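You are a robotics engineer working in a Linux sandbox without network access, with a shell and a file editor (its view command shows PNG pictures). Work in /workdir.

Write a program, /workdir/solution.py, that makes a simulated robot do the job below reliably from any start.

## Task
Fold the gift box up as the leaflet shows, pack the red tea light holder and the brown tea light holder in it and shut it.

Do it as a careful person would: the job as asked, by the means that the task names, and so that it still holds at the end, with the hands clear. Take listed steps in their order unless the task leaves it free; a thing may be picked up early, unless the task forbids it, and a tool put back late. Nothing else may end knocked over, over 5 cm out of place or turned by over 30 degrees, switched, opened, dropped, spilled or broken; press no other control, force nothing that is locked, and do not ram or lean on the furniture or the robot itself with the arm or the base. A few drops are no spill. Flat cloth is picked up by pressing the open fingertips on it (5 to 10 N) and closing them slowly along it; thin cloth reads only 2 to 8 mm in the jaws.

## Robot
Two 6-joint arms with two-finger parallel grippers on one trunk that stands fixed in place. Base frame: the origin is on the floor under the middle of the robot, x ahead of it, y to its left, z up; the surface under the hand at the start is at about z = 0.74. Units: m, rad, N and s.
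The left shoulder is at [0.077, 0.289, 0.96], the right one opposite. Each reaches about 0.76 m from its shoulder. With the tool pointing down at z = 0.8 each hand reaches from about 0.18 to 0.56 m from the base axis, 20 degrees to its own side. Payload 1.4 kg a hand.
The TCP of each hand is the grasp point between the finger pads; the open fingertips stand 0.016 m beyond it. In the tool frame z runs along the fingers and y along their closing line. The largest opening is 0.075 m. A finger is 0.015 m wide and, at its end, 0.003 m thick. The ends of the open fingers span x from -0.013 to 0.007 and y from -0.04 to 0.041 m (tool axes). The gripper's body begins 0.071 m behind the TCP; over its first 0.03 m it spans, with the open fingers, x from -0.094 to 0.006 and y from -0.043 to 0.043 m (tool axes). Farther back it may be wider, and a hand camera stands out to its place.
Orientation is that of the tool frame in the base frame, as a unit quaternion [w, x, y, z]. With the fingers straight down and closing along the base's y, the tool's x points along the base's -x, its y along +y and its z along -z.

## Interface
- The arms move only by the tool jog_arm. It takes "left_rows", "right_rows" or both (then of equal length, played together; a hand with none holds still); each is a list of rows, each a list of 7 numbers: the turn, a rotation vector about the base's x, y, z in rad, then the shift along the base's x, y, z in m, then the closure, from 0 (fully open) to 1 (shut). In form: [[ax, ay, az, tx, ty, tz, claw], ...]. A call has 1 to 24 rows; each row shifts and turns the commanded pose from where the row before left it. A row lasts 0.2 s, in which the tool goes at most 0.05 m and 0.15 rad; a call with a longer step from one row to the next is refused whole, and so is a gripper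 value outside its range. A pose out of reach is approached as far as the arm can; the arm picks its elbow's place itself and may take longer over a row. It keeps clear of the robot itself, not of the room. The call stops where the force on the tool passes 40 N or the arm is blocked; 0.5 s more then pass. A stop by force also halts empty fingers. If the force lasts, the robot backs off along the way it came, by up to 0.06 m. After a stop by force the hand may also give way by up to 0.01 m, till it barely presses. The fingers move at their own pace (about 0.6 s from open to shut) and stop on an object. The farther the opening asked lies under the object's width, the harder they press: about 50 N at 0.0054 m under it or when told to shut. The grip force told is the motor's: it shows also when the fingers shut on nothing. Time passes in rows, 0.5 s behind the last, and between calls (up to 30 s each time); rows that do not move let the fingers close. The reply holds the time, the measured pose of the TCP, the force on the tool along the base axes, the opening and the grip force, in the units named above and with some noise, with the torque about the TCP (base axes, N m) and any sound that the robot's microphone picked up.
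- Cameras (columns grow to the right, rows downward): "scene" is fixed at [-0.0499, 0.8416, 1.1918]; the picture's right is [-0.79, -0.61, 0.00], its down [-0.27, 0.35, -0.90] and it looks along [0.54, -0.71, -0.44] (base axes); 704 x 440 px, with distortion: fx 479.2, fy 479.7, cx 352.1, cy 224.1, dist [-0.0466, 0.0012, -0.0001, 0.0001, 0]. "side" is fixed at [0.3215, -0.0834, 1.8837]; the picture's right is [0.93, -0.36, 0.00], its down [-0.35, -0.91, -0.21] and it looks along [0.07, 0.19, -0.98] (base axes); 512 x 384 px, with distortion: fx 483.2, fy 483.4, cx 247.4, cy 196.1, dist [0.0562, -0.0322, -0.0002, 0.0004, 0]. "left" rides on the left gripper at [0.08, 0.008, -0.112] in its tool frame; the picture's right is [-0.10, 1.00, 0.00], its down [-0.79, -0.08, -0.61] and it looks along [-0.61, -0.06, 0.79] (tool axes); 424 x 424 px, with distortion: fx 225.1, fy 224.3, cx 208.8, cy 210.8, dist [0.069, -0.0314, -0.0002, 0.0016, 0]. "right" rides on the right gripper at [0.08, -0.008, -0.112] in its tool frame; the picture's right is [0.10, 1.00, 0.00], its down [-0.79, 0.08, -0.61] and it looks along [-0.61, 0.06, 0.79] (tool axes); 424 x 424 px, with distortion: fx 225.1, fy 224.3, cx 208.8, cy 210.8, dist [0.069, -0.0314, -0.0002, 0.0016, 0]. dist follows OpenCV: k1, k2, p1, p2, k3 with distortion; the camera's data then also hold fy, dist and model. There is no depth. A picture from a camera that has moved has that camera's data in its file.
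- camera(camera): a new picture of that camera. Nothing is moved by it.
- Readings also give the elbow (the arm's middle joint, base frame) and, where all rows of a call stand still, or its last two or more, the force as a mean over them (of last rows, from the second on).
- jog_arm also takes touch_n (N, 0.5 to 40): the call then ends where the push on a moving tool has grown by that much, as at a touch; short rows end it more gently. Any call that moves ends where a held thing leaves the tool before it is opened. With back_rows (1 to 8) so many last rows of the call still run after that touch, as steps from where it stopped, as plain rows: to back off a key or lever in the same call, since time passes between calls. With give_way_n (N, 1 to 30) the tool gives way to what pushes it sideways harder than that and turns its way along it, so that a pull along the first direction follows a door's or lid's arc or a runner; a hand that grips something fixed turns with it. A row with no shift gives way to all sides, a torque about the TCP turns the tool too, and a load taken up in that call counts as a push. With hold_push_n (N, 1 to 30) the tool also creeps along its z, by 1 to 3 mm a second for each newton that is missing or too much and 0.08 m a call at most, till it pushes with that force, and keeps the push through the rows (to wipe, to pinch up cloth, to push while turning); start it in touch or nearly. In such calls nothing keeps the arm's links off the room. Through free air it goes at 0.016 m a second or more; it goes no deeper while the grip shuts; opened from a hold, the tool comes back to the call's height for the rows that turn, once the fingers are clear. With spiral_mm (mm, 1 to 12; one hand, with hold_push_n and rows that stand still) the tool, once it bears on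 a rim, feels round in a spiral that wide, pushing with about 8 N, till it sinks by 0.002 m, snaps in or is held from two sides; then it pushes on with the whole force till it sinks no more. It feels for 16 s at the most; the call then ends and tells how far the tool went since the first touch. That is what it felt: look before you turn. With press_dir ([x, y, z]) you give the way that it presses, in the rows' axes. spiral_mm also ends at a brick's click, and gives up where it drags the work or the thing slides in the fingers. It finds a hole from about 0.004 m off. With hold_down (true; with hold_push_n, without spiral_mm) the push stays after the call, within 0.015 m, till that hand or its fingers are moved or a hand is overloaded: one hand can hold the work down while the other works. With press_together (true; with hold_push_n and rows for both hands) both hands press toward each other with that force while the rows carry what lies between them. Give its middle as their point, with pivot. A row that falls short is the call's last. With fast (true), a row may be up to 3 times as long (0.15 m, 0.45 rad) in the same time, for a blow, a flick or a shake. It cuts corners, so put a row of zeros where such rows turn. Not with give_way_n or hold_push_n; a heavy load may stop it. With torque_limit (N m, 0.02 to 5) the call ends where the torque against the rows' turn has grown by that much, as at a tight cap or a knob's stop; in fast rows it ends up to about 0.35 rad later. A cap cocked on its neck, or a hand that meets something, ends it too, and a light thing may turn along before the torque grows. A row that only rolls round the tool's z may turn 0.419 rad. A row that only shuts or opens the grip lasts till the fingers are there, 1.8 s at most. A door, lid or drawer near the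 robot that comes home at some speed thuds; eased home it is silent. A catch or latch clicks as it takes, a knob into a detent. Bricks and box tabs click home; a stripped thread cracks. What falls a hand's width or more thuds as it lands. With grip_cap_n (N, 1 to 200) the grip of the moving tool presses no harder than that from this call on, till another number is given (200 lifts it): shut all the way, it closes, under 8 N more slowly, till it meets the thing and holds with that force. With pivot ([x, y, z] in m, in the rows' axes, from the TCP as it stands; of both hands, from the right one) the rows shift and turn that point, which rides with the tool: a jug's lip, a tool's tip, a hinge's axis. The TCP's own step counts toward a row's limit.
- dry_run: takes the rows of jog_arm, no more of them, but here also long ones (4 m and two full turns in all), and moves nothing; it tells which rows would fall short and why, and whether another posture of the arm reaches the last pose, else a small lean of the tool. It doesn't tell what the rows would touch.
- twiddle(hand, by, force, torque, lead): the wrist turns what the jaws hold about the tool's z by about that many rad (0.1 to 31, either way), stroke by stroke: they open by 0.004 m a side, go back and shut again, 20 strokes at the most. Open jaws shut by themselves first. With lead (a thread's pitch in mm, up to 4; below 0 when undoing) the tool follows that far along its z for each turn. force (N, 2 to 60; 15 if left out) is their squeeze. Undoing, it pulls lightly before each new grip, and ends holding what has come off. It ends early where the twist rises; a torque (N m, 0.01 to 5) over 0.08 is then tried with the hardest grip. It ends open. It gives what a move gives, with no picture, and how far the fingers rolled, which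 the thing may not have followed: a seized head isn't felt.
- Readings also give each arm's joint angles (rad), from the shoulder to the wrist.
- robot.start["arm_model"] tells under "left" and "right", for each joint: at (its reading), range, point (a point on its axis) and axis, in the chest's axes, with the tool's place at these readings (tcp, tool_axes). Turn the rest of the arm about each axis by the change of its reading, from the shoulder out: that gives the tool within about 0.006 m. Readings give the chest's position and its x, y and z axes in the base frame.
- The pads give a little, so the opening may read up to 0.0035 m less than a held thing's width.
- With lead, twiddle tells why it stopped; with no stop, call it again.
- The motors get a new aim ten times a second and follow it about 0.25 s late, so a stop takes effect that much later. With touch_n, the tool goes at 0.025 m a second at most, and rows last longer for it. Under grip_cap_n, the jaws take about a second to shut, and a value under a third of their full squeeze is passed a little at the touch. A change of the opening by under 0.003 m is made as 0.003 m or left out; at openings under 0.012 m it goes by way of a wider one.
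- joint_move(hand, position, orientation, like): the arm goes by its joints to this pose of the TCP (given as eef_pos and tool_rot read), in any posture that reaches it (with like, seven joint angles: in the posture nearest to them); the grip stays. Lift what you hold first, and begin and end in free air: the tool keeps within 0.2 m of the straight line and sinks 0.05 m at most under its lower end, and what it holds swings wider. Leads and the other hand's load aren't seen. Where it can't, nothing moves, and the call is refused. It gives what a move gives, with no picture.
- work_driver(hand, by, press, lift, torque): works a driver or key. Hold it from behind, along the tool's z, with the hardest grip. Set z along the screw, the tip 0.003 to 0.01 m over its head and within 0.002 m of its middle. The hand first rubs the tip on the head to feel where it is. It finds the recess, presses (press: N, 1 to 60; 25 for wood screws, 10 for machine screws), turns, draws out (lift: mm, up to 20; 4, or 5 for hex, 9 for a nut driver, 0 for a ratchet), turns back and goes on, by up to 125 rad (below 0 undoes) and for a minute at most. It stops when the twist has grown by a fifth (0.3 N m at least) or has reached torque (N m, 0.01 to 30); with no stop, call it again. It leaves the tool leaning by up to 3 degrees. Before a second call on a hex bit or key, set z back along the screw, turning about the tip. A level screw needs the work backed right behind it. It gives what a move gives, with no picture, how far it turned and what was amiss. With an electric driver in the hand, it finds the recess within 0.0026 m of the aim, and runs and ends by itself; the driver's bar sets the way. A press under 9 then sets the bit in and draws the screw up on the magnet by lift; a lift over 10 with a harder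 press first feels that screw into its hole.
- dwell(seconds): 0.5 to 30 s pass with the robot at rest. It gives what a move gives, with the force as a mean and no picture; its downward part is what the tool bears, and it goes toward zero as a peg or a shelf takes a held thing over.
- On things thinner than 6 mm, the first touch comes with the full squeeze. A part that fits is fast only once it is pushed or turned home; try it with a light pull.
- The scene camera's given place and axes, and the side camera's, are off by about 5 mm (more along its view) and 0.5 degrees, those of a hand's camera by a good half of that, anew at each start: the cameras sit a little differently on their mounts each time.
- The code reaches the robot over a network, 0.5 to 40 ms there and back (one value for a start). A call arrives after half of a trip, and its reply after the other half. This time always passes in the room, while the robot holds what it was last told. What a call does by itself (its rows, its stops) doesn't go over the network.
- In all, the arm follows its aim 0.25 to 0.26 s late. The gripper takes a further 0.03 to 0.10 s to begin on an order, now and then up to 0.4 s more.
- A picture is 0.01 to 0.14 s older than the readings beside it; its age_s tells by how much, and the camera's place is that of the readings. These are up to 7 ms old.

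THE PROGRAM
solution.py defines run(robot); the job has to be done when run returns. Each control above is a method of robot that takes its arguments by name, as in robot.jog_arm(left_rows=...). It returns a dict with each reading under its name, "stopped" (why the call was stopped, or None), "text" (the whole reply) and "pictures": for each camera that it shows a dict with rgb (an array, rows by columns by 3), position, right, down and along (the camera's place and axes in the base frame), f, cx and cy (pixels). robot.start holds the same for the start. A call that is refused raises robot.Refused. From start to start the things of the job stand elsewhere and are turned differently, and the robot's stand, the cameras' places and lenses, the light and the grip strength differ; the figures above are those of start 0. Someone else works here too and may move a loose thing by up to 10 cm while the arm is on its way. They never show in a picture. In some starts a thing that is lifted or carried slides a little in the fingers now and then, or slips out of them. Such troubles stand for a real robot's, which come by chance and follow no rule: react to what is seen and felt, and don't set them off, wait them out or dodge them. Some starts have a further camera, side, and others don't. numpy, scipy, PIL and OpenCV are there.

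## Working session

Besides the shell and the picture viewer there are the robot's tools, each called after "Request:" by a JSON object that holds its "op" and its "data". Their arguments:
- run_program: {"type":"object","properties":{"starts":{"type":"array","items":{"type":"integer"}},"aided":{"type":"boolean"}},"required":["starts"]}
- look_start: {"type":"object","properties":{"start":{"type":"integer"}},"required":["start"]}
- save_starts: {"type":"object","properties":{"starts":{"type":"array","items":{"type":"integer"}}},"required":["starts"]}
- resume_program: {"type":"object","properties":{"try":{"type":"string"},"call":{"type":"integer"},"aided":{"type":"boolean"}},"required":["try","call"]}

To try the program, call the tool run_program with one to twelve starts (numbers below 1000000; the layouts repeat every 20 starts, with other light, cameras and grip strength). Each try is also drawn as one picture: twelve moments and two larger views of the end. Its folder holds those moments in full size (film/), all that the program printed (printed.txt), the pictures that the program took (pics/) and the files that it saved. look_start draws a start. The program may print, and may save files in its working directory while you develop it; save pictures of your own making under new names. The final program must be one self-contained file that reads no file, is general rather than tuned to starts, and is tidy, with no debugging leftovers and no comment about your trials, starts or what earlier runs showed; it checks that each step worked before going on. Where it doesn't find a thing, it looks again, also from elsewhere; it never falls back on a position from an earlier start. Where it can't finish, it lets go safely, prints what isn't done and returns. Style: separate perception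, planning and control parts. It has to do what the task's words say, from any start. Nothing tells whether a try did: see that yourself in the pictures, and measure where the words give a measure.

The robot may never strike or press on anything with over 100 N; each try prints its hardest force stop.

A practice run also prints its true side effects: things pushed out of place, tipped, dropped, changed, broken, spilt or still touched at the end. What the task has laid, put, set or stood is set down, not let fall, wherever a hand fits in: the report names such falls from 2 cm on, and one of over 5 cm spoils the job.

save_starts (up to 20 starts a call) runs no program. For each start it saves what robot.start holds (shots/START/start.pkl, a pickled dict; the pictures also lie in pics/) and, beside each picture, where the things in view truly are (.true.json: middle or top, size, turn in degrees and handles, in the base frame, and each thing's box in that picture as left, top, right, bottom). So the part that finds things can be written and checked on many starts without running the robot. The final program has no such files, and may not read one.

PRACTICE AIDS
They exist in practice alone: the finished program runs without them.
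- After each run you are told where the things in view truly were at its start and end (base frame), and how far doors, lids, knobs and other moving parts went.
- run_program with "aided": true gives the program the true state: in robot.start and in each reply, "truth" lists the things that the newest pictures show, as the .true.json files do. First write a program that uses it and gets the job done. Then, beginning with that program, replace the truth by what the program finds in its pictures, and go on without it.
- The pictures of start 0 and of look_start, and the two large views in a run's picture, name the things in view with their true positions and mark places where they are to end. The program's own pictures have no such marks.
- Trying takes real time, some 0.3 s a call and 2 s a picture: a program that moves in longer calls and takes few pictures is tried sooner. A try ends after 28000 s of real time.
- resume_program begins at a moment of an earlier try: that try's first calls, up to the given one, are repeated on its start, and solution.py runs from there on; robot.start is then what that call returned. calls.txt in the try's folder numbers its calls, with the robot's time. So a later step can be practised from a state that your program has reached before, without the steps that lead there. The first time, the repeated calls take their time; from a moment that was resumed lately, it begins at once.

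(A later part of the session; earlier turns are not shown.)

Request:
{"op": "run_program", "data": {"starts": [24,26,27,29,30,32,33,35], "aided": true}}

```text
start 24: the program ran to its end; ended at 700 s after 303 calls; force stops 0; side effects: none; picture: runs/068_start24/film.png
truly, at the start (base frame, m): gift box middle [0.27, 0.182, 0.741], turned 11.0 degrees; tea light holder middle [0.357, -0.089, 0.749], turned -14.0 degrees; gift box inside top [0.27, 0.184, 0.743], turned 11.0 degrees; tea light holder middle [0.524, -0.117, 0.749], turned 139.0 degrees; mill collar middle [0.255, -0.338, 0.748], turned -90.0 degrees; mill knob middle [0.355, -0.338, 0.75], turned -90.0 degrees; mill foot middle [0.405, -0.458, 0.827], turned -90.0 degrees; gift box leaflet middle [0.533, 0.202, 0.887], turned -90.0 degrees; gift box right side middle [0.379, 0.202, 0.741], turned to 0.0 degrees (shut 90.0, open 0.0); pepper mill leaflet middle [0.533, -0.458, 0.887], turned -90.0 degrees; gift box right back ear middle [0.36, 0.306, 0.741], turned to 0.0 degrees (shut 90.0, open 0.0); mill head middle [0.335, -0.243, 0.759], turned -90.0 degrees; gift box back wall middle [0.251, 0.286, 0.741], turned to -0.0 degrees (shut 90.0, open 0.0); maple band middle [0.225, -0.243, 0.746], turned -90.0 degrees; gift box right front ear middle [0.399, 0.097, 0.741], turned to -0.0 degrees (shut 90.0, open 0.0); gift box front wall middle [0.29, 0.078, 0.741], turned to -0.0 degrees (shut 90.0, open 0.0)
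truly, at the end (base frame, m): gift box middle [0.271, 0.033, 0.741], turned -13.0 degrees; tea light holder middle [0.285, -0.42, 0.749], turned -30.0 degrees; gift box inside top [0.271, 0.035, 0.743], turned -13.0 degrees; tea light holder middle [0.415, -0.321, 0.749], turned 139.0 degrees; gift box left side middle [0.183, 0.054, 0.765], turned to 81.5 degrees (shut 90.0, open 0.0); gift box left front ear middle [0.193, -0.032, 0.77], turned to 83.4 degrees (shut 90.0, open 0.0); gift box right front ear middle [0.312, -0.06, 0.77], turned to 82.8 degrees (shut 90.0, open 0.0); gift box left back ear middle [0.207, 0.156, 0.765], turned to -0.1 degrees (shut 90.0, open 0.0); gift box front wall middle [0.247, -0.07, 0.742], turned to 0.2 degrees (shut 90.0, open 0.0); gift box wall top middle [0.241, -0.096, 0.742], turned to -0.0 degrees (shut 90.0, open 0.0); gift box right side middle [0.358, 0.013, 0.765], turned to 81.5 degrees (shut 90.0, open 0.0); mill foot middle [0.405, -0.458, 0.827], turned -90.0 degrees; gift box back wall middle [0.294, 0.136, 0.741], turned to 0.0 degrees (shut 90.0, open 0.0); gift box inner wall middle [0.235, -0.123, 0.742], turned to -0.0 degrees (shut 90.0, open 0.0); mill barrel middle [0.39, -0.663, 0.775], turned -90.0 degrees; mill collar middle [0.255, -0.338, 0.748], turned -90.0 degrees
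truly, parts that move: gift box right side turns from 90 (shut) to 0 (open) degrees: 0 at the start, 0 to 142.5 on the way, 81.5 at the end; gift box right back ear turns from 90 (shut) to 0 (open) degrees: 0 at the start, -18.1 to 0.1 on the way, -5.5 at the end; gift box back wall turns from 90 (shut) to 0 (open) degrees: -0 at the start, -0.5 to 0.3 on the way, 0 at the end; gift box right front ear turns from 90 (shut) to 0 (open) degrees: -0 at the start, -18.1 to 139 on the way, 82.8 at the end; gift box front wall turns from 90 (shut) to 0 (open) degrees: -0 at the start, -0 to 0.4 on the way, 0.2 at the end; gift box left side turns from 90 (shut) to 0 (open) degrees: 0 at the start, 0 to 140.8 on the way, 81.5 at the end; gift box right lid wing turns from 90 (shut) to 0 (open) degrees: 0 at the start, 0 to 0.2 on the way, 0.2 at the end; gift box lid turns from 90 (shut) to 0 (open) degrees: 0 at the start, -0.2 to 0.3 on the way, 0 at the end

start 26: the program ran to its end; ended at 1404 s after 645 calls; force stops 0; side effects: none; picture: runs/068_start26/film.png
truly, at the start (base frame, m): gift box middle [0.379, 0.205, 0.741], turned 19.0 degrees; tea light holder middle [0.348, -0.036, 0.749], turned 4.0 degrees; gift box inside top [0.379, 0.206, 0.743], turned 19.0 degrees; tea light holder middle [0.361, -0.128, 0.749], turned 15.0 degrees; mill collar middle [0.355, -0.338, 0.748], turned -90.0 degrees; mill foot middle [0.505, -0.458, 0.827], turned -90.0 degrees; mill knob middle [0.455, -0.338, 0.75], turned -90.0 degrees; gift box left side middle [0.274, 0.169, 0.741], turned to 0.0 degrees (shut 90.0, open 0.0); gift box back wall middle [0.346, 0.305, 0.741], turned to -0.0 degrees (shut 90.0, open 0.0); gift box left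 back ear middle [0.241, 0.269, 0.741], turned to 0.0 degrees (shut 90.0, open 0.0); pepper mill leaflet middle [0.633, -0.458, 0.887], turned -90.0 degrees; gift box front wall middle [0.413, 0.104, 0.741], turned to -0.0 degrees (shut 90.0, open 0.0); gift box left front ear middle [0.309, 0.068, 0.741], turned to -0.0 degrees (shut 90.0, open 0.0); mill head middle [0.435, -0.243, 0.759], turned -90.0 degrees; gift box right side middle [0.484, 0.24, 0.741], turned to 0.0 degrees (shut 90.0, open 0.0); maple band middle [0.325, -0.243, 0.746], turned -90.0 degrees
truly, at the end (base frame, m): gift box middle [0.333, 0.144, 0.741], turned 16.0 degrees; tea light holder middle [0.348, -0.036, 0.749], turned 4.0 degrees; gift box inside top [0.332, 0.146, 0.743], turned 16.0 degrees; tea light holder middle [0.361, -0.128, 0.749], turned 15.0 degrees; gift box inner wall middle [0.358, 0.059, 0.791], turned to 84.9 degrees (shut 90.0, open 0.0); gift box left front ear middle [0.298, 0.05, 0.768], turned to 83.9 degrees (shut 90.0, open 0.0); gift box wall top middle [0.364, 0.037, 0.783], turned to 31.4 degrees (shut 90.0, open 0.0); gift box front wall middle [0.36, 0.052, 0.761], turned to 51.8 degrees (shut 90.0, open 0.0); gift box left side middle [0.248, 0.12, 0.766], turned to 85.6 degrees (shut 90.0, open 0.0); gift box right front ear middle [0.412, 0.083, 0.767], turned to 85.1 degrees (shut 90.0, open 0.0); gift box left back ear middle [0.251, 0.206, 0.767], turned to 82.5 degrees (shut 90.0, open 0.0); gift box right side middle [0.417, 0.169, 0.766], turned to 87.1 degrees (shut 90.0, open 0.0); gift box lid flap middle [0.249, 0.435, 0.742], turned to 0.0 degrees (shut 90.0, open 0.0); turned tree middle [0.295, 0.627, 0.765], turned -90.0 degrees;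 pyramid post middle [0.39, 0.592, 0.8], turned -90.0 degrees; gift box right back ear middle [0.369, 0.24, 0.767], turned to 83.0 degrees (shut 90.0, open 0.0)
truly, parts that move: gift box left side turns from 90 (shut) to 0 (open) degrees: 0 at the start, 0 to 142.6 on the way, 85.6 at the end; gift box back wall turns from 90 (shut) to 0 (open) degrees: -0 at the start, -1 to 0.6 on the way, 0 at the end; gift box left back ear turns from 90 (shut) to 0 (open) degrees: 0 at the start, -18.3 to 139.7 on the way, 82.5 at the end; gift box front wall turns from 90 (shut) to 0 (open) degrees: -0 at the start, -1 to 90.7 on the way, 51.8 at the end; gift box left front ear turns from 90 (shut) to 0 (open) degrees: -0 at the start, -18.3 to 140 on the way, 83.9 at the end; gift box right side turns from 90 (shut) to 0 (open) degrees: 0 at the start, 0 to 145.6 on the way, 87.1 at the end; gift box wall top turns from 90 (shut) to 0 (open) degrees: -0 at the start, -0.2 to 58.3 on the way, 31.4 at the end; gift box right back ear turns from 90 (shut) to 0 (open) degrees: 0 at the start, -26.6 to 140.5 on the way, 83 at the end

start 27: the program ran to its end; ended at 399 s after 170 calls; force stops 0; side effects: none; picture: runs/068_start27/film.png
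truly, at the start (base frame, m): gift box middle [0.27, 0.169, 0.741], turned 1.0 degrees; tea light holder middle [0.193, -0.068, 0.749], turned -67.0 degrees; gift box inside top [0.27, 0.171, 0.743], turned 1.0 degrees; tea light holder middle [0.313, -0.106, 0.749], turned 39.0 degrees; gift box leaflet middle [0.526, 0.208, 0.887], turned -89.0 degrees; gift box inner wall middle [0.272, 0.009, 0.741], turned to 0.0 degrees (shut 90.0, open 0.0); gift box right back ear middle [0.379, 0.275, 0.741], turned to 0.0 degrees (shut 90.0, open 0.0); gift box right side middle [0.38, 0.17, 0.741], turned to 0.0 degrees (shut 90.0, open 0.0); gift box back wall middle [0.269, 0.275, 0.741], turned to -0.0 degrees (shut 90.0, open 0.0); gift box wall top middle [0.271, 0.036, 0.741], turned to -0.0 degrees (shut 90.0, open 0.0); gift box front wall middle [0.271, 0.063, 0.741], turned to -0.0 degrees (shut 90.0, open 0.0); gift box right lid wing middle [0.368, 0.379, 0.741], turned to 0.0 degrees (shut 90.0, open 0.0); gift box left front ear middle [0.16, 0.06, 0.741], turned to -0.0 degrees (shut 90.0, open 0.0); mill head middle [0.335, -0.243, 0.759], turned -90.0 degrees; gift box lid middle [0.267, 0.375, 0.741], turned to 0.0 degrees (shut 90.0, open 0.0); gift box right front ear middle [0.381, 0.063, 0.741], turned to -0.0 degrees (shut 90.0, open 0.0)
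truly, at the end (base frame, m): gift box middle [0.267, 0.167, 0.741], turned 0.0 degrees; tea light holder middle [0.193, -0.068, 0.749], turned -67.0 degrees; gift box inside top [0.267, 0.169, 0.743], turned 0.0 degrees; tea light holder middle [0.367, -0.334, 0.764], turned 54.0 degrees; gift box leaflet middle [0.526, 0.208, 0.887], turned -89.0 degrees; pepper mill leaflet middle [0.533, -0.457, 0.887], turned -90.0 degrees; gift box right back ear middle [0.359, 0.273, 0.765], turned to -9.1 degrees (shut 90.0, open 0.0); mill foot middle [0.405, -0.458, 0.827], turned -90.0 degrees; gift box right lid wing middle [0.367, 0.377, 0.742], turned to 0.0 degrees (shut 90.0, open 0.0); gift box right side middle [0.356, 0.168, 0.766], turned to 85.6 degrees (shut 90.0, open 0.0); mill knob middle [0.352, -0.338, 0.75], turned -87.0 degrees; gift box back wall middle [0.267, 0.273, 0.742], turned to 0.1 degrees (shut 90.0, open 0.0); mill head middle [0.335, -0.243, 0.759], turned -90.0 degrees; gift box lid middle [0.266, 0.374, 0.742], turned to -0.1 degrees (shut 90.0, open 0.0); mill collar middle [0.255, -0.338, 0.748], turned -90.0 degrees; gift box right front ear middle [0.361, 0.061, 0.765], turned to -9.1 degrees (shut 90.0, open 0.0)
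truly, parts that move: gift box inner wall turns from 90 (shut) to 0 (open) degrees: 0 at the start, 0 to 0 on the way, -0 at the end; gift box right back ear turns from 90 (shut) to 0 (open) degrees: 0 at the start, -20.8 to 0.1 on the way, -9.1 at the end; gift box right side turns from 90 (shut) to 0 (open) degrees: 0 at the start, 0 to 143.5 on the way, 85.6 at the end; gift box back wall turns from 90 (shut) to 0 (open) degrees: -0 at the start, -0 to 0.2 on the way, 0.1 at the end; gift box wall top turns from 90 (shut) to 0 (open) degrees: -0 at the start, -0 to -0 on the way, -0 at the end; gift box front wall turns from 90 (shut) to 0 (open) degrees: -0 at the start, -0 to 0.3 on the way, 0.2 at the end; gift box right lid wing turns from 90 (shut) to 0 (open) degrees: 0 at the start, 0 to 0 on the way, 0 at the end; gift box left front ear turns from 90 (shut) to 0 (open) degrees: -0 at the start, -0 to 0.2 on the way, 0.2 at the end

start 29: the program ran to its end; ended at 1668 s after 728 calls; force stops 0; side effects: none; picture: runs/068_start29/film.png
truly, at the start (base frame, m): gift box middle [0.334, 0.186, 0.741], turned -8.0 degrees; tea light holder middle [0.246, -0.05, 0.749], turned -122.0 degrees; gift box inside top [0.334, 0.188, 0.743], turned -8.0 degrees; tea light holder middle [0.456, -0.096, 0.749], turned -74.0 degrees; gift box back wall middle [0.348, 0.291, 0.741], turned to -0.0 degrees (shut 90.0, open 0.0); gift box left side middle [0.224, 0.202, 0.741], turned to 0.0 degrees (shut 90.0, open 0.0); gift box left back ear middle [0.239, 0.306, 0.741], turned to 0.0 degrees (shut 90.0, open 0.0); gift box inner wall middle [0.311, 0.028, 0.741], turned to 0.0 degrees (shut 90.0, open 0.0); gift box right side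 middle [0.443, 0.171, 0.741], turned to 0.0 degrees (shut 90.0, open 0.0); mill head middle [0.385, -0.243, 0.759], turned -90.0 degrees; gift box right back ear middle [0.458, 0.275, 0.741], turned to 0.0 degrees (shut 90.0, open 0.0); gift box wall top middle [0.315, 0.054, 0.741], turned to -0.0 degrees (shut 90.0, open 0.0); gift box front wall middle [0.319, 0.082, 0.741], turned to -0.0 degrees (shut 90.0, open 0.0); maple band middle [0.275, -0.243, 0.746], turned -90.0 degrees; gift box lid middle [0.362, 0.391, 0.741], turned to 0.0 degrees (shut 90.0, open 0.0); gift box leaflet middle [0.582, 0.202, 0.887], turned -90.0 degrees
truly, at the end (base frame, m): gift box middle [0.325, 0.16, 0.741], turned 1.0 degrees; tea light holder middle [0.246, -0.05, 0.749], turned -122.0 degrees; gift box inside top [0.325, 0.162, 0.743], turned 1.0 degrees; tea light holder middle [0.456, -0.096, 0.749], turned -74.0 degrees; gift box left back ear middle [0.262, 0.24, 0.767], turned to 82.7 degrees (shut 90.0, open 0.0); gift box inner wall middle [0.327, 0.071, 0.792], turned to 81.9 degrees (shut 90.0, open 0.0); gift box right back ear middle [0.384, 0.243, 0.767], turned to 82.4 degrees (shut 90.0, open 0.0); gift box left side middle [0.237, 0.158, 0.766], turned to 86.4 degrees (shut 90.0, open 0.0); gift box right side middle [0.413, 0.162, 0.766], turned to 86.2 degrees (shut 90.0, open 0.0); gift box wall top middle [0.327, 0.049, 0.783], turned to 32.1 degrees (shut 90.0, open 0.0); gift box left front ear middle [0.268, 0.078, 0.767], turned to 84.6 degrees (shut 90.0, open 0.0); gift box back wall middle [0.322, 0.266, 0.742], turned to 0.0 degrees (shut 90.0, open 0.0); gift box right front ear middle [0.386, 0.08, 0.767], turned to 84.4 degrees (shut 90.0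, open 0.0); mill collar middle [0.305, -0.338, 0.748], turned -90.0 degrees; gift box front wall middle [0.327, 0.063, 0.761], turned to 52.3 degrees (shut 90.0, open 0.0); mill foot middle [0.455, -0.458, 0.827], turned -90.0 degrees
truly, parts that move: gift box back wall turns from 90 (shut) to 0 (open) degrees: -0 at the start, -2 to 1.4 on the way, 0 at the end; gift box left side turns from 90 (shut) to 0 (open) degrees: 0 at the start, 0 to 144.1 on the way, 86.4 at the end; gift box left back ear turns from 90 (shut) to 0 (open) degrees: 0 at the start, -22.3 to 140.1 on the way, 82.7 at the end; gift box inner wall turns from 90 (shut) to 0 (open) degrees: 0 at the start, 0 to 140.7 on the way, 81.9 at the end; gift box right side turns from 90 (shut) to 0 (open) degrees: 0 at the start, 0 to 143.8 on the way, 86.2 at the end; gift box right back ear turns from 90 (shut) to 0 (open) degrees: 0 at the start, -17.3 to 139.6 on the way, 82.4 at the end; gift box wall top turns from 90 (shut) to 0 (open) degrees: -0 at the start, -0.2 to 58.3 on the way, 32.1 at the end; gift box front wall turns from 90 (shut) to 0 (open) degrees: -0 at the start, -0.3 to 90.6 on the way, 52.3 at the end

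start 30: the program ran to its end; ended at 1709 s after 783 calls; force stops 0; side effects: none; picture: runs/068_start30/film.png
truly, at the start (base frame, m): gift box middle [0.28, 0.261, 0.741], turned 2.0 degrees; tea light holder middle [0.249, -0.044, 0.749], turned -63.0 degrees; gift box inside top [0.28, 0.263, 0.743], turned 2.0 degrees; tea light holder middle [0.464, -0.034, 0.749], turned 18.0 degrees; pepper mill leaflet middle [0.533, -0.408, 0.887], turned -90.0 degrees; mill foot middle [0.405, -0.408, 0.827], turned -90.0 degrees; mill knob middle [0.355, -0.288, 0.75], turned -90.0 degrees; mill collar middle [0.255, -0.288, 0.748], turned -90.0 degrees; gift box back wall middle [0.277, 0.367, 0.741], turned to -0.0 degrees (shut 90.0, open 0.0); gift box right back ear middle [0.388, 0.369, 0.741], turned to 0.0 degrees (shut 90.0, open 0.0); gift box lid middle [0.275, 0.467, 0.741], turned to 0.0 degrees (shut 90.0, open 0.0); mill barrel middle [0.39, -0.613, 0.775], turned -90.0 degrees; mill head middle [0.335, -0.193, 0.759], turned -90.0 degrees; gift box right lid wing middle [0.375, 0.473, 0.741], turned to 0.0 degrees (shut 90.0, open 0.0); gift box leaflet middle [0.533, 0.252, 0.887], turned -90.0 degrees; gift box left back ear middle [0.167, 0.363, 0.741], turned to 0.0 degrees (shut 90.0, open 0.0)
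truly, at the end (base frame, m): gift box middle [0.317, 0.082, 0.741], turned 13.0 degrees; tea light holder middle [0.263, -0.394, 0.749], turned -94.0 degrees; gift box inside top [0.317, 0.084, 0.743], turned 13.0 degrees; tea light holder middle [0.335, -0.348, 0.749], turned -176.0 degrees; gift box right back ear middle [0.358, 0.176, 0.767], turned to 83.0 degrees (shut 90.0, open 0.0); gift box right side middle [0.403, 0.103, 0.766], turned to 85.8 degrees (shut 90.0, open 0.0); gift box inner wall middle [0.338, -0.004, 0.791], turned to 86.5 degrees (shut 90.0, open 0.0); gift box left back ear middle [0.238, 0.148, 0.767], turned to 81.8 degrees (shut 90.0, open 0.0); gift box right front ear middle [0.394, 0.017, 0.768], turned to 84.1 degrees (shut 90.0, open 0.0); gift box back wall middle [0.293, 0.185, 0.742], turned to 0.0 degrees (shut 90.0, open 0.0); gift box left side middle [0.231, 0.062, 0.766], turned to 85.8 degrees (shut 90.0, open 0.0); gift box wall top middle [0.343, -0.026, 0.783], turned to 29.9 degrees (shut 90.0, open 0.0); gift box front wall middle [0.339, -0.011, 0.761], turned to 52.5 degrees (shut 90.0, open 0.0); gift box left front ear middle [0.278, -0.01, 0.768], turned to 84.1 degrees (shut 90.0, open 0.0); gift box leaflet middle [0.533, 0.252, 0.887], turned -90.0 degrees; gift box lid middle [0.269, 0.283, 0.741], turned to -0.0 degrees (shut 90.0, open 0.0)
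truly, parts that move: gift box back wall turns from 90 (shut) to 0 (open) degrees: -0 at the start, -0.9 to 0.7 on the way, 0 at the end; gift box right back ear turns from 90 (shut) to 0 (open) degrees: 0 at the start, -18 to 140.5 on the way, 83 at the end; gift box lid turns from 90 (shut) to 0 (open) degrees: 0 at the start, -0.8 to 0.2 on the way, -0 at the end; gift box right lid wing turns from 90 (shut) to 0 (open) degrees: 0 at the start, 0 to 0.3 on the way, 0.2 at the end; gift box left back ear turns from 90 (shut) to 0 (open) degrees: 0 at the start, -15.6 to 138.6 on the way, 81.8 at the end; gift box right side turns from 90 (shut) to 0 (open) degrees: 0 at the start, 0 to 142.5 on the way, 85.8 at the end; gift box left lid wing turns from 90 (shut) to 0 (open) degrees: 0 at the start, 0 to 0.4 on the way, 0.3 at the end; gift box lid flap turns from 90 (shut) to 0 (open) degrees: 0 at the start, 0 to 0.1 on the way, 0 at the end

start 32: the program ran to its end; ended at 1523 s after 659 calls; force stops 0; side effects: none; picture: runs/068_start32/film.png
truly, at the start (base frame, m): gift box middle [0.321, -0.036, 0.741], turned -5.0 degrees; tea light holder middle [0.281, -0.3, 0.749], turned -21.0 degrees; gift box inside top [0.321, -0.035, 0.743], turned -5.0 degrees; tea light holder middle [0.558, -0.246, 0.749], turned -75.0 degrees; gift box left side middle [0.211, -0.028, 0.741], turned to 0.0 degrees (shut 90.0, open 0.0); gift box back wall middle [0.329, 0.069, 0.741], turned to -0.0 degrees (shut 90.0, open 0.0); gift box left back ear middle [0.219, 0.077, 0.741], turned to 0.0 degrees (shut 90.0, open 0.0); gift box front wall middle [0.313, -0.142, 0.741], turned to -0.0 degrees (shut 90.0, open 0.0); gift box left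 front ear middle [0.202, -0.135, 0.741], turned to -0.0 degrees (shut 90.0, open 0.0); gift box right side middle [0.431, -0.045, 0.741], turned to 0.0 degrees (shut 90.0, open 0.0); gift box right back ear middle [0.439, 0.06, 0.741], turned to 0.0 degrees (shut 90.0, open 0.0); gift box inner wall middle [0.308, -0.196, 0.741], turned to 0.0 degrees (shut 90.0, open 0.0); gift box lid middle [0.337, 0.169, 0.741], turned to 0.0 degrees (shut 90.0, open 0.0); gift box left lid wing middle [0.238, 0.18, 0.741], turned to 0.0 degrees (shut 90.0, open 0.0); gift box wall top middle [0.31, -0.169, 0.741], turned to -0.0 degrees (shut 90.0, open 0.0); mill head middle [0.385, -0.393, 0.759], turned -90.0 degrees
truly, at the end (base frame, m): gift box middle [0.363, 0.105, 0.741], turned 0.0 degrees; tea light holder middle [0.281, -0.3, 0.749], turned -21.0 degrees; gift box inside top [0.363, 0.106, 0.743], turned 0.0 degrees; tea light holder middle [0.558, -0.246, 0.749], turned -75.0 degrees; gift box inner wall middle [0.364, 0.016, 0.791], turned to 84.6 degrees (shut 90.0, open 0.0); gift box wall top middle [0.364, -0.007, 0.783], turned to 31.4 degrees (shut 90.0, open 0.0); gift box left front ear middle [0.304, 0.023, 0.768], turned to 83.8 degrees (shut 90.0, open 0.0); gift box front wall middle [0.364, 0.008, 0.761], turned to 52.2 degrees (shut 90.0, open 0.0); gift box right front ear middle [0.423, 0.024, 0.767], turned to 84.6 degrees (shut 90.0, open 0.0); pyramid post middle [0.34, 0.502, 0.8], turned -90.0 degrees; gift box left side middle [0.275, 0.104, 0.766], turned to 85.4 degrees (shut 90.0, open 0.0); pyramid post middle [0.34, 0.472, 0.8], turned -97.0 degrees; gift box right side middle [0.451, 0.105, 0.766], turned to 86.4 degrees (shut 90.0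, open 0.0); gift box left back ear middle [0.301, 0.186, 0.768], turned to 82.3 degrees (shut 90.0, open 0.0); gift box lid flap middle [0.361, 0.407, 0.742], turned to 0.1 degrees (shut 90.0, open 0.0); gift box right back ear middle [0.424, 0.187, 0.767], turned to 82.2 degrees (shut 90.0, open 0.0)
truly, parts that move: gift box left side turns from 90 (shut) to 0 (open) degrees: 0 at the start, 0 to 141.2 on the way, 85.4 at the end; gift box back wall turns from 90 (shut) to 0 (open) degrees: -0 at the start, -0.4 to 0.5 on the way, 0 at the end; gift box left back ear turns from 90 (shut) to 0 (open) degrees: 0 at the start, -13.8 to 140 on the way, 82.3 at the end; gift box front wall turns from 90 (shut) to 0 (open) degrees: -0 at the start, -1.8 to 90.7 on the way, 52.2 at the end; gift box left front ear turns from 90 (shut) to 0 (open) degrees: -0 at the start, -13.9 to 140 on the way, 83.8 at the end; gift box right side turns from 90 (shut) to 0 (open) degrees: 0 at the start, 0 to 144.3 on the way, 86.4 at the end; gift box right back ear turns from 90 (shut) to 0 (open) degrees: 0 at the start, -23 to 139.7 on the way, 82.2 at the end; gift box inner wall turns from 90 (shut) to 0 (open) degrees: 0 at the start, 0 to 143.9 on the way, 84.6 at the end

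start 33: the program ran to its end; ended at 41 s after 21 calls; force stops 0; side effects: none; picture: runs/068_start33/film.png
truly, at the start (base frame, m): gift box middle [0.236, 0.131, 0.741], turned 2.0 degrees; tea light holder middle [0.283, -0.149, 0.749], turned -130.0 degrees; gift box inside top [0.236, 0.132, 0.743], turned 2.0 degrees; tea light holder middle [0.451, -0.105, 0.749], turned -72.0 degrees; gift box right side middle [0.346, 0.135, 0.741], turned to 0.0 degrees (shut 90.0, open 0.0); mill foot middle [0.405, -0.458, 0.827], turned -90.0 degrees; gift box right front ear middle [0.35, 0.027, 0.741], turned to -0.0 degrees (shut 90.0, open 0.0); pepper mill leaflet middle [0.533, -0.458, 0.887], turned -90.0 degrees; mill barrel middle [0.39, -0.663, 0.775], turned -90.0 degrees; gift box front wall middle [0.24, 0.025, 0.741], turned to -0.0 degrees (shut 90.0, open 0.0); gift box leaflet middle [0.532, 0.202, 0.887], turned -90.0 degrees; gift box right back ear middle [0.342, 0.24, 0.741], turned to 0.0 degrees (shut 90.0, open 0.0); gift box wall top middle [0.241, -0.002, 0.741], turned to -0.0 degrees (shut 90.0, open 0.0); gift box back wall middle [0.232, 0.236, 0.741], turned to -0.0 degrees (shut 90.0, open 0.0); gift box inner wall middle [0.242, -0.029, 0.741], turned to 0.0 degrees (shut 90.0, open 0.0); mill knob middle [0.355, -0.338, 0.75], turned -90.0 degrees
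truly, at the end (base frame, m): gift box middle [0.236, 0.131, 0.741], turned 2.0 degrees; tea light holder middle [0.283, -0.149, 0.749], turned -130.0 degrees; gift box inside top [0.236, 0.132, 0.743], turned 2.0 degrees; tea light holder middle [0.451, -0.105, 0.749], turned -72.0 degrees; pyramid post middle [0.29, 0.592, 0.8], turned -90.0 degrees; gift box lid flap middle [0.225, 0.433, 0.741], turned to 0.0 degrees (shut 90.0, open 0.0); pyramid post middle [0.29, 0.652, 0.8], turned -90.0 degrees; turned tree middle [0.195, 0.627, 0.765], turned -90.0 degrees; gift box lid middle [0.228, 0.337, 0.741], turned to 0.0 degrees (shut 90.0, open 0.0); mill collar middle [0.255, -0.338, 0.748], turned -90.0 degrees; mill foot middle [0.405, -0.458, 0.827], turned -90.0 degrees; gift box right lid wing middle [0.328, 0.344, 0.741], turned to 0.0 degrees (shut 90.0, open 0.0); pyramid post middle [0.29, 0.712, 0.8], turned -90.0 degrees; gift box left lid wing middle [0.128, 0.336, 0.741], turned to 0.0 degrees (shut 90.0, open 0.0); mill knob middle [0.355, -0.338, 0.75], turned -90.0 degrees; pepper mill leaflet middle [0.533, -0.458, 0.887], turned -90.0 degrees
truly, parts that move: gift box right side turns from 90 (shut) to 0 (open) degrees: 0 at the start, 0 to 0 on the way, 0 at the end; gift box right front ear turns from 90 (shut) to 0 (open) degrees: -0 at the start, -0 to -0 on the way, -0 at the end; gift box front wall turns from 90 (shut) to 0 (open) degrees: -0 at the start, -0 to -0 on the way, -0 at the end; gift box right back ear turns from 90 (shut) to 0 (open) degrees: 0 at the start, 0 to 0 on the way, 0 at the end; gift box wall top turns from 90 (shut) to 0 (open) degrees: -0 at the start, -0 to -0 on the way, -0 at the end; gift box back wall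 turns from 90 (shut) to 0 (open) degrees: -0 at the start, -0 to -0 on the way, -0 at the end; gift box inner wall turns from 90 (shut) to 0 (open) degrees: 0 at the start, 0 to 0 on the way, 0 at the end; gift box left side turns from 90 (shut) to 0 (open) degrees: -0 at the start, -0 to -0 on the way, -0 at the end

start 35: the program ran to its end; ended at 93 s after 39 calls; force stops 0; side effects: none; picture: runs/068_start35/film.png
truly, at the start (base frame, m): gift box middle [0.368, 0.016, 0.741], turned 3.0 degrees; tea light holder middle [0.296, -0.259, 0.749], turned -158.0 degrees; gift box inside top [0.368, 0.017, 0.743], turned 3.0 degrees; tea light holder middle [0.489, -0.215, 0.749], turned 74.0 degrees; gift box left side middle [0.257, 0.009, 0.741], turned to 0.0 degrees (shut 90.0, open 0.0); gift box left back ear middle [0.252, 0.114, 0.741], turned to 0.0 degrees (shut 90.0, open 0.0); gift box left front ear middle [0.264, -0.098, 0.741], turned to -0.0 degrees (shut 90.0, open 0.0); gift box front wall middle [0.374, -0.09, 0.741], turned to -0.0 degrees (shut 90.0, open 0.0); gift box back wall middle [0.362, 0.121, 0.741], turned to -0.0 degrees (shut 90.0, open 0.0); gift box wall top middle [0.376, -0.117, 0.741], turned to -0.0 degrees (shut 90.0, open 0.0); gift box inner wall middle [0.377, -0.144, 0.741], turned to 0.0 degrees (shut 90.0, open 0.0); maple band middle [0.325, -0.393, 0.746], turned -90.0 degrees; gift box left lid wing middle [0.256, 0.219, 0.741], turned to 0.0 degrees (shut 90.0, open 0.0); gift box right side middle [0.478, 0.022, 0.741], turned to 0.0 degrees (shut 90.0, open 0.0); mill head middle [0.435, -0.393, 0.759], turned -90.0 degrees; gift box lid middle [0.356, 0.222, 0.741], turned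 to 0.0 degrees (shut 90.0, open 0.0)
truly, at the end (base frame, m): gift box middle [0.368, 0.016, 0.741], turned 3.0 degrees; tea light holder middle [0.296, -0.259, 0.749], turned -158.0 degrees; gift box inside top [0.368, 0.017, 0.743], turned 3.0 degrees; tea light holder middle [0.489, -0.215, 0.749], turned 74.0 degrees; mill collar middle [0.355, -0.488, 0.748], turned -90.0 degrees; gift box left back ear middle [0.252, 0.114, 0.741], turned to 0.0 degrees (shut 90.0, open 0.0); gift box back wall middle [0.362, 0.121, 0.741], turned to -0.0 degrees (shut 90.0, open 0.0); maple band middle [0.325, -0.393, 0.746], turned -90.0 degrees; gift box left side middle [0.257, 0.009, 0.741], turned to 0.0 degrees (shut 90.0, open 0.0); gift box left lid wing middle [0.256, 0.219, 0.741], turned to 0.0 degrees (shut 90.0, open 0.0); gift box lid middle [0.356, 0.222, 0.741], turned to 0.0 degrees (shut 90.0, open 0.0); mill knob middle [0.455, -0.488, 0.75], turned -90.0 degrees; mill head middle [0.435, -0.393, 0.759], turned -90.0 degrees; gift box left front ear middle [0.264, -0.098, 0.741], turned to -0.0 degrees (shut 90.0, open 0.0); gift box right back ear middle [0.472, 0.127, 0.741], turned to 0.0 degrees (shut 90.0, open 0.0); gift box lid flap middle [0.351, 0.317, 0.741], turned to 0.0 degrees (shut 90.0, open 0.0)
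truly, parts that move: gift box left side turns from 90 (shut) to 0 (open) degrees: 0 at the start, 0 to 0 on the way, 0 at the end; gift box left back ear turns from 90 (shut) to 0 (open) degrees: 0 at the start, 0 to 0 on the way, 0 at the end; gift box left front ear turns from 90 (shut) to 0 (open) degrees: -0 at the start, -0 to -0 on the way, -0 at the end; gift box front wall turns from 90 (shut) to 0 (open) degrees: -0 at the start, -0 to -0 on the way, -0 at the end; gift box back wall turns from 90 (shut) to 0 (open) degrees: -0 at the start, -0 to -0 on the way, -0 at the end; gift box wall top turns from 90 (shut) to 0 (open) degrees: -0 at the start, -0 to -0 on the way, -0 at the end; gift box inner wall turns from 90 (shut) to 0 (open) degrees: 0 at the start, 0 to 0 on the way, 0 at the end; gift box left lid wing turns from 90 (shut) to 0 (open) degrees: 0 at the start, 0 to 0 on the way, 0 at the end
```

```bash
cd /workdir; W=170 tools/s 068_start24 068_start26 068_start27 068_start29 068_start30 068_start32 068_start33 068_start35 2>&1 | cut -c1-200; for s in 24 26 27 33 35; do echo == $s; tail -n 12 runs/068_start$s/out.txt | cut -c1-220; done
```

```text
## 068_start24
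20 survey;129 S1;243 S2;268 E1;302 E2;UNFINISHED the arms have no room;302 fail;wall 394 clock 696.9 n 303;
## 068_start26
20 survey;87 S1;179 S2;240 E1;284 E2;322 E3;349 E4;438 T;468 F;587 HITCH the box was not recognised;UNFINISHED 4 attempts have failed;644 fail;wall 759 clock 1403.3 n 645;
## 068_start27
20 survey;131 S1;UNFINISHED the brown tea light holder was not found;169 fail;wall 230 clock 398.4 n 170;
## 068_start29
20 survey;157 S1;246 S2;282 E1;363 E2;398 E3;435 E4;519 T;550 F;684 HITCH row 1 (right hand): the held thing left the tool;718 HITCH row 1 (right hand): the held thing left the tool;UNFINISHED 4 attem
## 068_start30
20 survey;116 S1;234 S2;258 E1;293 E2;349 HITCH no free way;359 E3;396 E4;505 T;533 HITCH the box was not recognised;542 HITCH the box was not recognised;551 HITCH the box was not recognised;560 HITCH
## 068_start32
21 survey;104 S1;195 S2;221 E1;262 E2;299 E3;331 E4;436 T;487 F;538 HITCH the box was not recognised;UNFINISHED 4 attempts have failed;658 fail;wall 826 clock 1522.7 n 659;
## 068_start33
20 survey;UNFINISHED the arms have no room;20 fail;wall 46 clock 32.1 n 21;
## 068_start35
21 survey;24 HITCH the box was not recognised;UNFINISHED the box was lost from sight;38 fail;wall 82 clock 91.7 n 39;
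== 24
279   look r q0.87/0.90 j[-3  3 -1]  err [-12  -3  -1]
279 plan right 0.9 Twist(name='far front ear', flip=1, pitch=0, limit=140.71884152352033) [-50.  109.    1.5] | r [ 69.6 -52.5 115.2] F[0 0 0] f2 w74 | R85 RB-5 RF-6 L82 LF83
281   look l q0.93/0.99 j[-1 -1  1]  err [-12  -3  -1]
286   look r q0.85/0.86 j[0 1 0]  err [-12  -4  -1]
290 grip | r [  93.9 -117.2   29.5] F[0 0 0] f1 w3 | R82 RB-5 RF-6 L82 LF83?
292 turned 140.7 | r [ 64.7 -45.5  33.5] F[ 0 -1  2] f6 w3 | R82 RB-6 RF139 L82 LF83
300   look l q0.90/0.99 j[-1  1 -2] RF=83~(83) err [-11  -4  -1]
302   look l q0.90/0.95 j[ 0  0 -2] RF=83(83) err [-11  -4  -1]
302 === MARK E2 t 697 R82 RB-6 RF83 L82 LF83 (271, 33, 0, -13.0, 0)
UNFINISHED the arms have no room
302 === MARK fail t 697 R82 RB-6 RF83 L82 LF83 (271, 33, 0, -13.0, 0)
wall 394 clock 696.9 n 303
== 26
630 squeezed | r [  1.1 -75.5   0.8] F[ 0  3 -4] f5 w8 | L88 LB82 F91 LF90 R88 T57 RB83 I122 RF90
631 eased 0 | r [  1.7 -73.    0.3] F[ 0  2 -2] f4 w14 | L88 LB82 F90 LF90 R88 T51 RB83 I122 RF90
632 down | r [  1.7 -79.9   0.2] F[ 0  2 -3] f8 w20 | L88 LB82 F90 LF90 R88 T45 RB83 I119 RF90
633 squeezed | r [  1.7 -75.6   0.6] F[ 0  3 -4] f6 w8 | L88 LB82 F91 LF90 R88 T57 RB83 I122 RF90
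634 eased 0 | r [  2.9 -72.7   0.6] F[ 0  3 -3] f5 w14 | L88 LB82 F90 LF90 R88 T50 RB83 I122 RF90
635 down | r [  2.5 -80.    0.8] F[ 0  2 -5] f4 w20 | L88 LB82 F90 LF90 R88 T46 RB83 I119 RF90
636 squeezed | r [  2.6 -75.3   0.7] F[ 0  3 -3] f4 w9 | L88 LB82 F91 LF90 R88 T58 RB83 I121 RF90
637 eased 0 | r [  2.8 -72.4   0.7] F[ 0  2 -1] f3 w15 | L88 LB82 F90 LF90 R88 T52 RB83 I120 RF90
644   look r q0.86/0.96 j[ 2 -6  2] F=52~(52) T=75~(31) I=36~(85) L=84~(86) LF=93~(84) R=84~(87) RF=86~(85) err [ 2 -2  0]
UNFINISHED 4 attempts have failed
644 === MARK fail t 1403 L86 LB82 F52 LF84 R87 T31 RB83 I85 RF85 (333, 144, 0, 16.0, 0)
wall 759 clock 1403.3 n 645
== 27
129   look l q0.95/0.99 j[0 1 1] R=83~(86) RF=-7~(-9) RB=-9~(-9) err [-19   6   2]
131   look l q0.97/0.99 j[5 0 1] R=82(86) RF=-9(-9) RB=-9(-9) err [-21   6   2]
131 === MARK S1 t 337 RB-9 R86 RF-9 (267, 167, 0, 0.0, 0)
131 carry right 0.8 Grasp(foot=array([301.2, -96.9, 740. ]), yaw=np.float64(15.0), pitch=0) Grasp(foot=array([ 355., -320.,  740.]), yaw=np.float64(15.0), pitch=0) | l [ 75.9  67.8 130.4] F[0 0 0] f1 w75 | RB-9 R86 RF-9 
135 holder [-4.9  4.   0. ] | r [  43.4 -271.    87.7] F[0 0 0] f2 w75 | RB-9? R86? RF-9 [(132, 'head pan, tilt', [0.298, 1.058]), (133, 'head pan, tilt', [0.298, 1.058]), (134, 'head pan, tilt', [0.298, 1.058])]
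138 holder [-1.1  1.6  0. ] | r [  39.5 -267.4   41.7] F[0 0 0] f2 w75 | RB-9? R86? RF-9 [(136, 'head pan, tilt', [0.298, 1.058]), (137, 'head pan, tilt', [0.298, 1.058])]
140 down | r [  34.1 -270.5    5.1] F[ 0  0 -1] f5 w75 | RB-9? R86? RF-9 [(139, 'head pan, tilt', [0.298, 1.058]), (140, 'head pan, tilt', [0.298, 1.058])]
141 gripped | r [  35.6 -267.8    5.2] F[ 0 -1  3] f2 w56 | RB-9? R86? RF-9 [(141, 'head pan, tilt', [0.298, 1.058])]
148 set | r [  91.1 -497.2   21.5] F[  2   1 -13] f19 w56 | RB-9? R86? RF-9? [(142, 'head pan, tilt', [0.298, 1.058]), (143, 'head pan, tilt', [0.298, 1.058]), (144, 'head pan, tilt', [0.298, 1.058]), (145, 'head pan, ti
UNFINISHED the brown tea light holder was not found
169 === MARK fail t 398 RB-9 R86 RF-9 (267, 167, 0, 0.0, 0)
wall 230 clock 398.4 n 170
== 33
20   look l q0.96/0.99 j[ 9 13 -4]  err [-9 -2 -2]
20   look l q0.92/0.98 j[-2 -7  0]  err [-12  -1   0]
20   look l q0.94/0.98 j[ 5 -4  0]  err [-18   0   1]
20   look l q0.94/0.98 j[1 2 1]  err [-18  -1   1]
20   look r q0.95/0.99 j[-10   0  -4]  err [-16   1   1]
20   look l q0.95/0.96 j[-2 -1 -1]  err [-15   1   1]
20   look r q0.83/0.68 j[-2  0  0]  err [-15   1   1]
20 survey 4 2 140.0 [441.4 -96.4 740. ] [ 269.  -148.1  740. ] | r [ -10.1 -621.5  269. ] F[0 0 0] f2 w75 |  [(0, 'head pan, tilt', [0.044, 1.143]), (1, 'head pan, tilt', [0.044, 1.143]), (3, 'head pan, tilt', [0.044, 1.
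20 === MARK survey t 32  (236, 131, 0, 2.0, 0)
UNFINISHED the arms have no room
20 === MARK fail t 32  (236, 131, 0, 2.0, 0)
wall 46 clock 32.1 n 21
== 35
21 === MARK survey t 39  (368, 16, 0, 3.0, 0)
21 plan left 1.0 Stroke(length=47.9, flip=1, pitch=0, along=0, roll=38, press=20) None | r [126.3 643.2 255.9] F[0 0 0] f1 w75 | 
24   look l q0.36/0.89 j[0 0 0]  err [ -33  140 -180]
24 HITCH the box was not recognised | l [-112.1   -0.5   65.2] F[0 0 0] f2 w75 | 
30   look l q0.30/0.87 j[0 0 0]  err [ -33  140 -180]
32   look l q0.46/0.90 j[0 0 0] F=0~(-0?) T=0~(-0?) I=0~(0?) B=0~(-0) D=0~(0) P=0~(0) L=-0~(0?) LF=0~(-0?) LB=-0~(0) LW=0~(0) R=0~(0) RF=0~(-0?) RB=0~(0) RW=-0~(0) err [ -33  140 -180]
34   look l q0.27/0.83 j[0 0 0] F=0~(-0?) T=0~(-0?) I=0~(0?) B=0~(-0) D=0~(0) P=0~(0) L=-0~(0?) LF=0~(-0?) LB=-0~(0) LW=0~(0) R=0~(0?) RF=0~(-0?) RB=0~(0?) RW=-0~(0) err [ -33  140 -180]
36   look l q0.54/0.90 j[0 0 0] F=0~(-0?) T=0~(-0?) I=0~(0?) B=0~(-0) D=0~(0) P=0~(0) L=-0~(0?) LF=0~(-0?) LB=-0~(0) LW=0~(0) R=0~(0?) RF=0~(-0?) RB=0~(0?) RW=-0~(0) err [ -33  140 -180]
38   look l q0.44/0.85 j[0 0 0] F=0~(-0?) T=0~(-0?) I=0~(0?) B=0~(-0) D=0~(0) P=0~(0) L=-0~(0) LF=0~(-0) LB=-0~(0) LW=0~(0) R=0~(0?) RF=0~(-0?) RB=0~(0) RW=-0~(0?) err [ -33  140 -180]
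UNFINISHED the box was lost from sight
38 === MARK fail t 92  (368, 16, 0, 3.0, 0)
wall 82 clock 91.7 n 39
```

```bash
cd /workdir && for r in 065_start21 062_start31 068_start26 068_start29 068_start30 068_start32; do echo == $r; grep -E "MARK (E4|T|F|R) " runs/$r/out.txt | cut -c1-160; done; echo; sed -n '/MARK E4/,/MARK F/p' runs/068_start26/out.txt | sed 's/\[([0-9]*, .head.*//' | cut -c1-190 | head -90
```

```text
== 065_start21
356 === MARK E4 t 757 R84 RB84 RF83 LF83 L80 LB83 (290, 137, 1, 1.0, 0)
488 === MARK T t 1001 R84 RB83 RF84 T86 I8 LF83 L83 LB83 (320, 102, 1, 15.0, 0)
541 === MARK F t 1094 R83 RB83 RF84 F31 T82 I7 LF83 L82 LB83 (322, 38, 1, 17.0, 0)
575 === MARK R t 1149 R89 RB83 RF90 F89 T84 I95 LF90 L89 LB83 (313, 45, 0, 16.0, 0)
== 062_start31
492 === MARK R t 943 L90 F89 LB83 LF90 T84 R91 I95 RB82 RF90 (339, 152, 0, -3.0, 0)
== 068_start26
349 === MARK E4 t 832 L80 LB83 LF83 R80 RB84 RF83 (358, 195, 1, 1.0, 0)
438 === MARK T t 1035 L85 LB83 LF83 R80 T14 RB83 I86 RF83 (374, 237, 1, -1.0, 0)
468 === MARK F t 1105 L84 LB83 F33 LF83 R80 T13 RB83 I86 RF83 (374, 240, 1, -1.0, 0)
== 068_start29
435 === MARK E4 t 1079 L80 LB83 R80 RB83 LF83 RF83 (325, 168, 1, 2.0, 0)
519 === MARK T t 1285 L80 LB83 I81 R86 RB83 T16 LF83 RF83 (374, 201, 1, 1.0, 0)
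550 === MARK F t 1356 L80 LB83 I81 R85 RB83 T19 F31 LF83 RF83 (374, 203, 0, 1.0, 0)
== 068_start30
396 === MARK E4 t 923 RB84 LB82 R82 L82 LF83 RF83 (283, 133, 1, 0.0, 0)
505 === MARK T t 1187 RB84 LB82 R85 L82 T11 I91 LF83 RF83 (333, 90, 1, 13.0, 0)
594 === MARK F t 1387 RB83 LB82 R84 L84 T10 I91 F33 LF84 RF84 (344, 64, 1, 14.0, 0)
== 068_start32
331 === MARK E4 t 859 L84 LB83 LF83 R83 RB83 RF83 (335, 96, 1, 0.0, 0)
436 === MARK T t 1079 L82 LB83 LF83 R83 RB83 I86 T13 RF83 (377, 116, 1, -2.0, 0)
487 === MARK F t 1201 L81 LB82 F41 LF84 R82 RB82 I86 T13 RF83 (376, 128, 0, -2.0, 0)

349 === MARK E4 t 832 L80 LB83 LF83 R80 RB84 RF83 (358, 195, 1, 1.0, 0)
349 slide left Pinch(name='near side', flip=1, pitch=0, along=0) [384. 230.] 0.0 1.0 | l [-18.2  78.1 137.1] F[0 0 0] f1 w75 | L80 LB83 LF83 R80 RB84 RF83
352   look l q0.83/0.99 j[2 0 0]  err [-1 -1 -1]
362   look l q0.89/0.97 j[5 2 1] L=81(86) err [ 1 -2  0]
362 plan left 1.0 Stroke(length=52.0, flip=-1, pitch=-16, along=-8, roll=38, press=20) None | l [-26.5 -16.9 127.6] F[0 0 0] f2 w75 | L86 LB83 LF83 R80 RB84 RF83
364   look l q0.91/0.98 j[ 2  2 -2] L=81(86) err [ 0 -3  0]
371 grip 9.9 64.0 | l [  -8.3 -118.6    3.3] F[  0   2 -20] f19 w64 | L86 LB83 LF83 R80 RB84 RF83
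372 top 41.2 53.1 | l [ -10.  -121.1    2.9] F[  0   4 -18] f21 w56 | L86 LB83 LF83 R80 T25 RB84 I18 RF83
378   look l q0.89/0.98 j[ 1 -2  0] T=10~(8) I=0(5) err [ 0 -1  0]
380   look l q0.94/0.98 j[ 0  3 -1] T=11(8) I=0(5) err [-1 -2  0]
385 grip 15.3 65.9 | l [  -9.3 -114.     2.4] F[  0   2 -21] f21 w66 | L85 LB83 LF83 R80 T8 RB84 I5 RF83
386 slip 9 | l [  -9.7 -119.1    3.2] F[0 0 0] f1 w52 | L85 LB83 LF83 R80 T10 RB84 I12 RF83
387 slip 0 | l [  -9.9 -116.6    1. ] F[0 0 0] f1 w52 | L85 LB83 LF83 R80 T10 RB84 I12 RF83
388 top 59.7 54.0 | l [ -10.5 -114.     0.4] F[  0   4 -20] f20 w53 | L85 LB83 LF83 R80 T10 RB84 I12 RF83
394   look l q0.85/0.95 j[-1 -8  0] T=19~(10) I=1(12) err [ 2 -4 -1]
396   look l q0.95/0.98 j[2 0 0] T=19(10) I=1(12) err [ 1 -4 -1]
401 grip 19.3 67.7 | l [ -10.5 -110.7    1.7] F[  0   2 -22] f22 w68 | L85 LB83 LF83 R80 T10 RB84 I13 RF83
402 top 72.4 52.1 | l [ -10.8 -109.4    0.5] F[  0   4 -20] f24 w51 | L85 LB83 LF83 R80 T24 RB83 I59 RF83
408   look l q0.85/0.95 j[0 0 0] T=35~(12) I=1(30) RB=81~(83) err [ 1 -3 -1]
410   look l q0.93/0.97 j[ 1 -1  0] T=35(12) I=2(30) RB=82~(83) err [ 0 -3 -1]
415 grip 25.8 68.1 | l [  -9.1 -104.3    3.1] F[  0   2 -21] f21 w68 | L85 LB83 LF83 R80 T12 RB83 I30 RF83
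416 top 125.0 22.6 | l [ -10.1 -102.5    2.9] F[  1   1 -22] f20 w21 | L85 LB83 LF83 R80 T30 RB83 I113 RF83
422   look l q0.89/0.99 j[ 2  0 -1] T=66~(12) I=2(62) RB=84~(83) err [ 0 -2  0]
424   look l q0.86/0.96 j[0 1 0] T=65(12) I=2(62) RB=83~(83) err [ 0 -3  0]
429 grip 47.2 68.4 | l [-11.5 -83.1   1.1] F[  0   2 -21] f23 w68 | L85 LB83 LF83 R80 T12 RB83 I62 RF83
430 top 160.0 17.9 | l [ -9.2 -80.4   1.6] F[  0   2 -21] f21 w14 | L85 LB83 LF83 R80 T27 RB83 I143 RF83
436   look l q0.85/0.99 j[ 1 -2  1] T=90~(14) I=2(86) RB=83~(83) err [ 0 -2  0]
438   look l q0.59/0.95 j[ 2  0 -2] T=90(14) I=2(86) RB=83(83) err [-1 -2  0]
438 === MARK T t 1035 L85 LB83 LF83 R80 T14 RB83 I86 RF83 (374, 237, 1, -1.0, 0)
438 plan left 1.0 Stroke(length=50.5, flip=-1, pitch=-16, along=-8, roll=38, press=20) None | l [  11.7 -123.1  127. ] F[0 0 0] f4 w75 | L85 LB83 LF83 R80 T14 RB83 I86 RF83
440   look l q0.86/0.98 j[-2  1  1] T=89(14) I=2(86) err [-1 -2  0]
445 grip 15.1 70.3 | l [-11.5 -68.4   2.3] F[  1   2 -21] f21 w70 | L85 LB83 LF83 R80 T15 RB83 I87 RF83
446 top 44.9 55.5 | l [-10.8 -69.7   4.2] F[  0   4 -21] f22 w61 | L85 LB83 F43 LF83 R80 T20 RB83 I89 RF83
452   look l q0.84/0.95 j[-2 -3 -1] F=7~(16) T=89(13) I=2(86) err [ 2 -4  0]
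454   look l q0.71/0.96 j[ 2 -2  2] F=-3(16) T=90(13) I=2(86) err [ 1 -3  0]
459 grip 14.9 68.1 | l [ -9.9 -67.3   2.5] F[  0   2 -20] f23 w68 | L85 LB83 F16 LF83 R80 T13 RB83 I86 RF83
460 top 41.9 55.9 | l [ -9.9 -67.3   2.4] F[  0   4 -21] f22 w58 | L84 LB83 F60 LF85 R80 T13 RB83 I86 RF83
466   look l q0.91/0.97 j[ 2  0 -1] F=30~(33) T=90(13) I=2(86) err [-1 -1 -1]
468   look l q0.77/0.96 j[0 0 1] F=32(33) T=90(13) I=3(86) err [-2 -1  0]
468 === MARK F t 1105 L84 LB83 F33 LF83 R80 T13 RB83 I86 RF83 (374, 240, 1, -1.0, 0)
```

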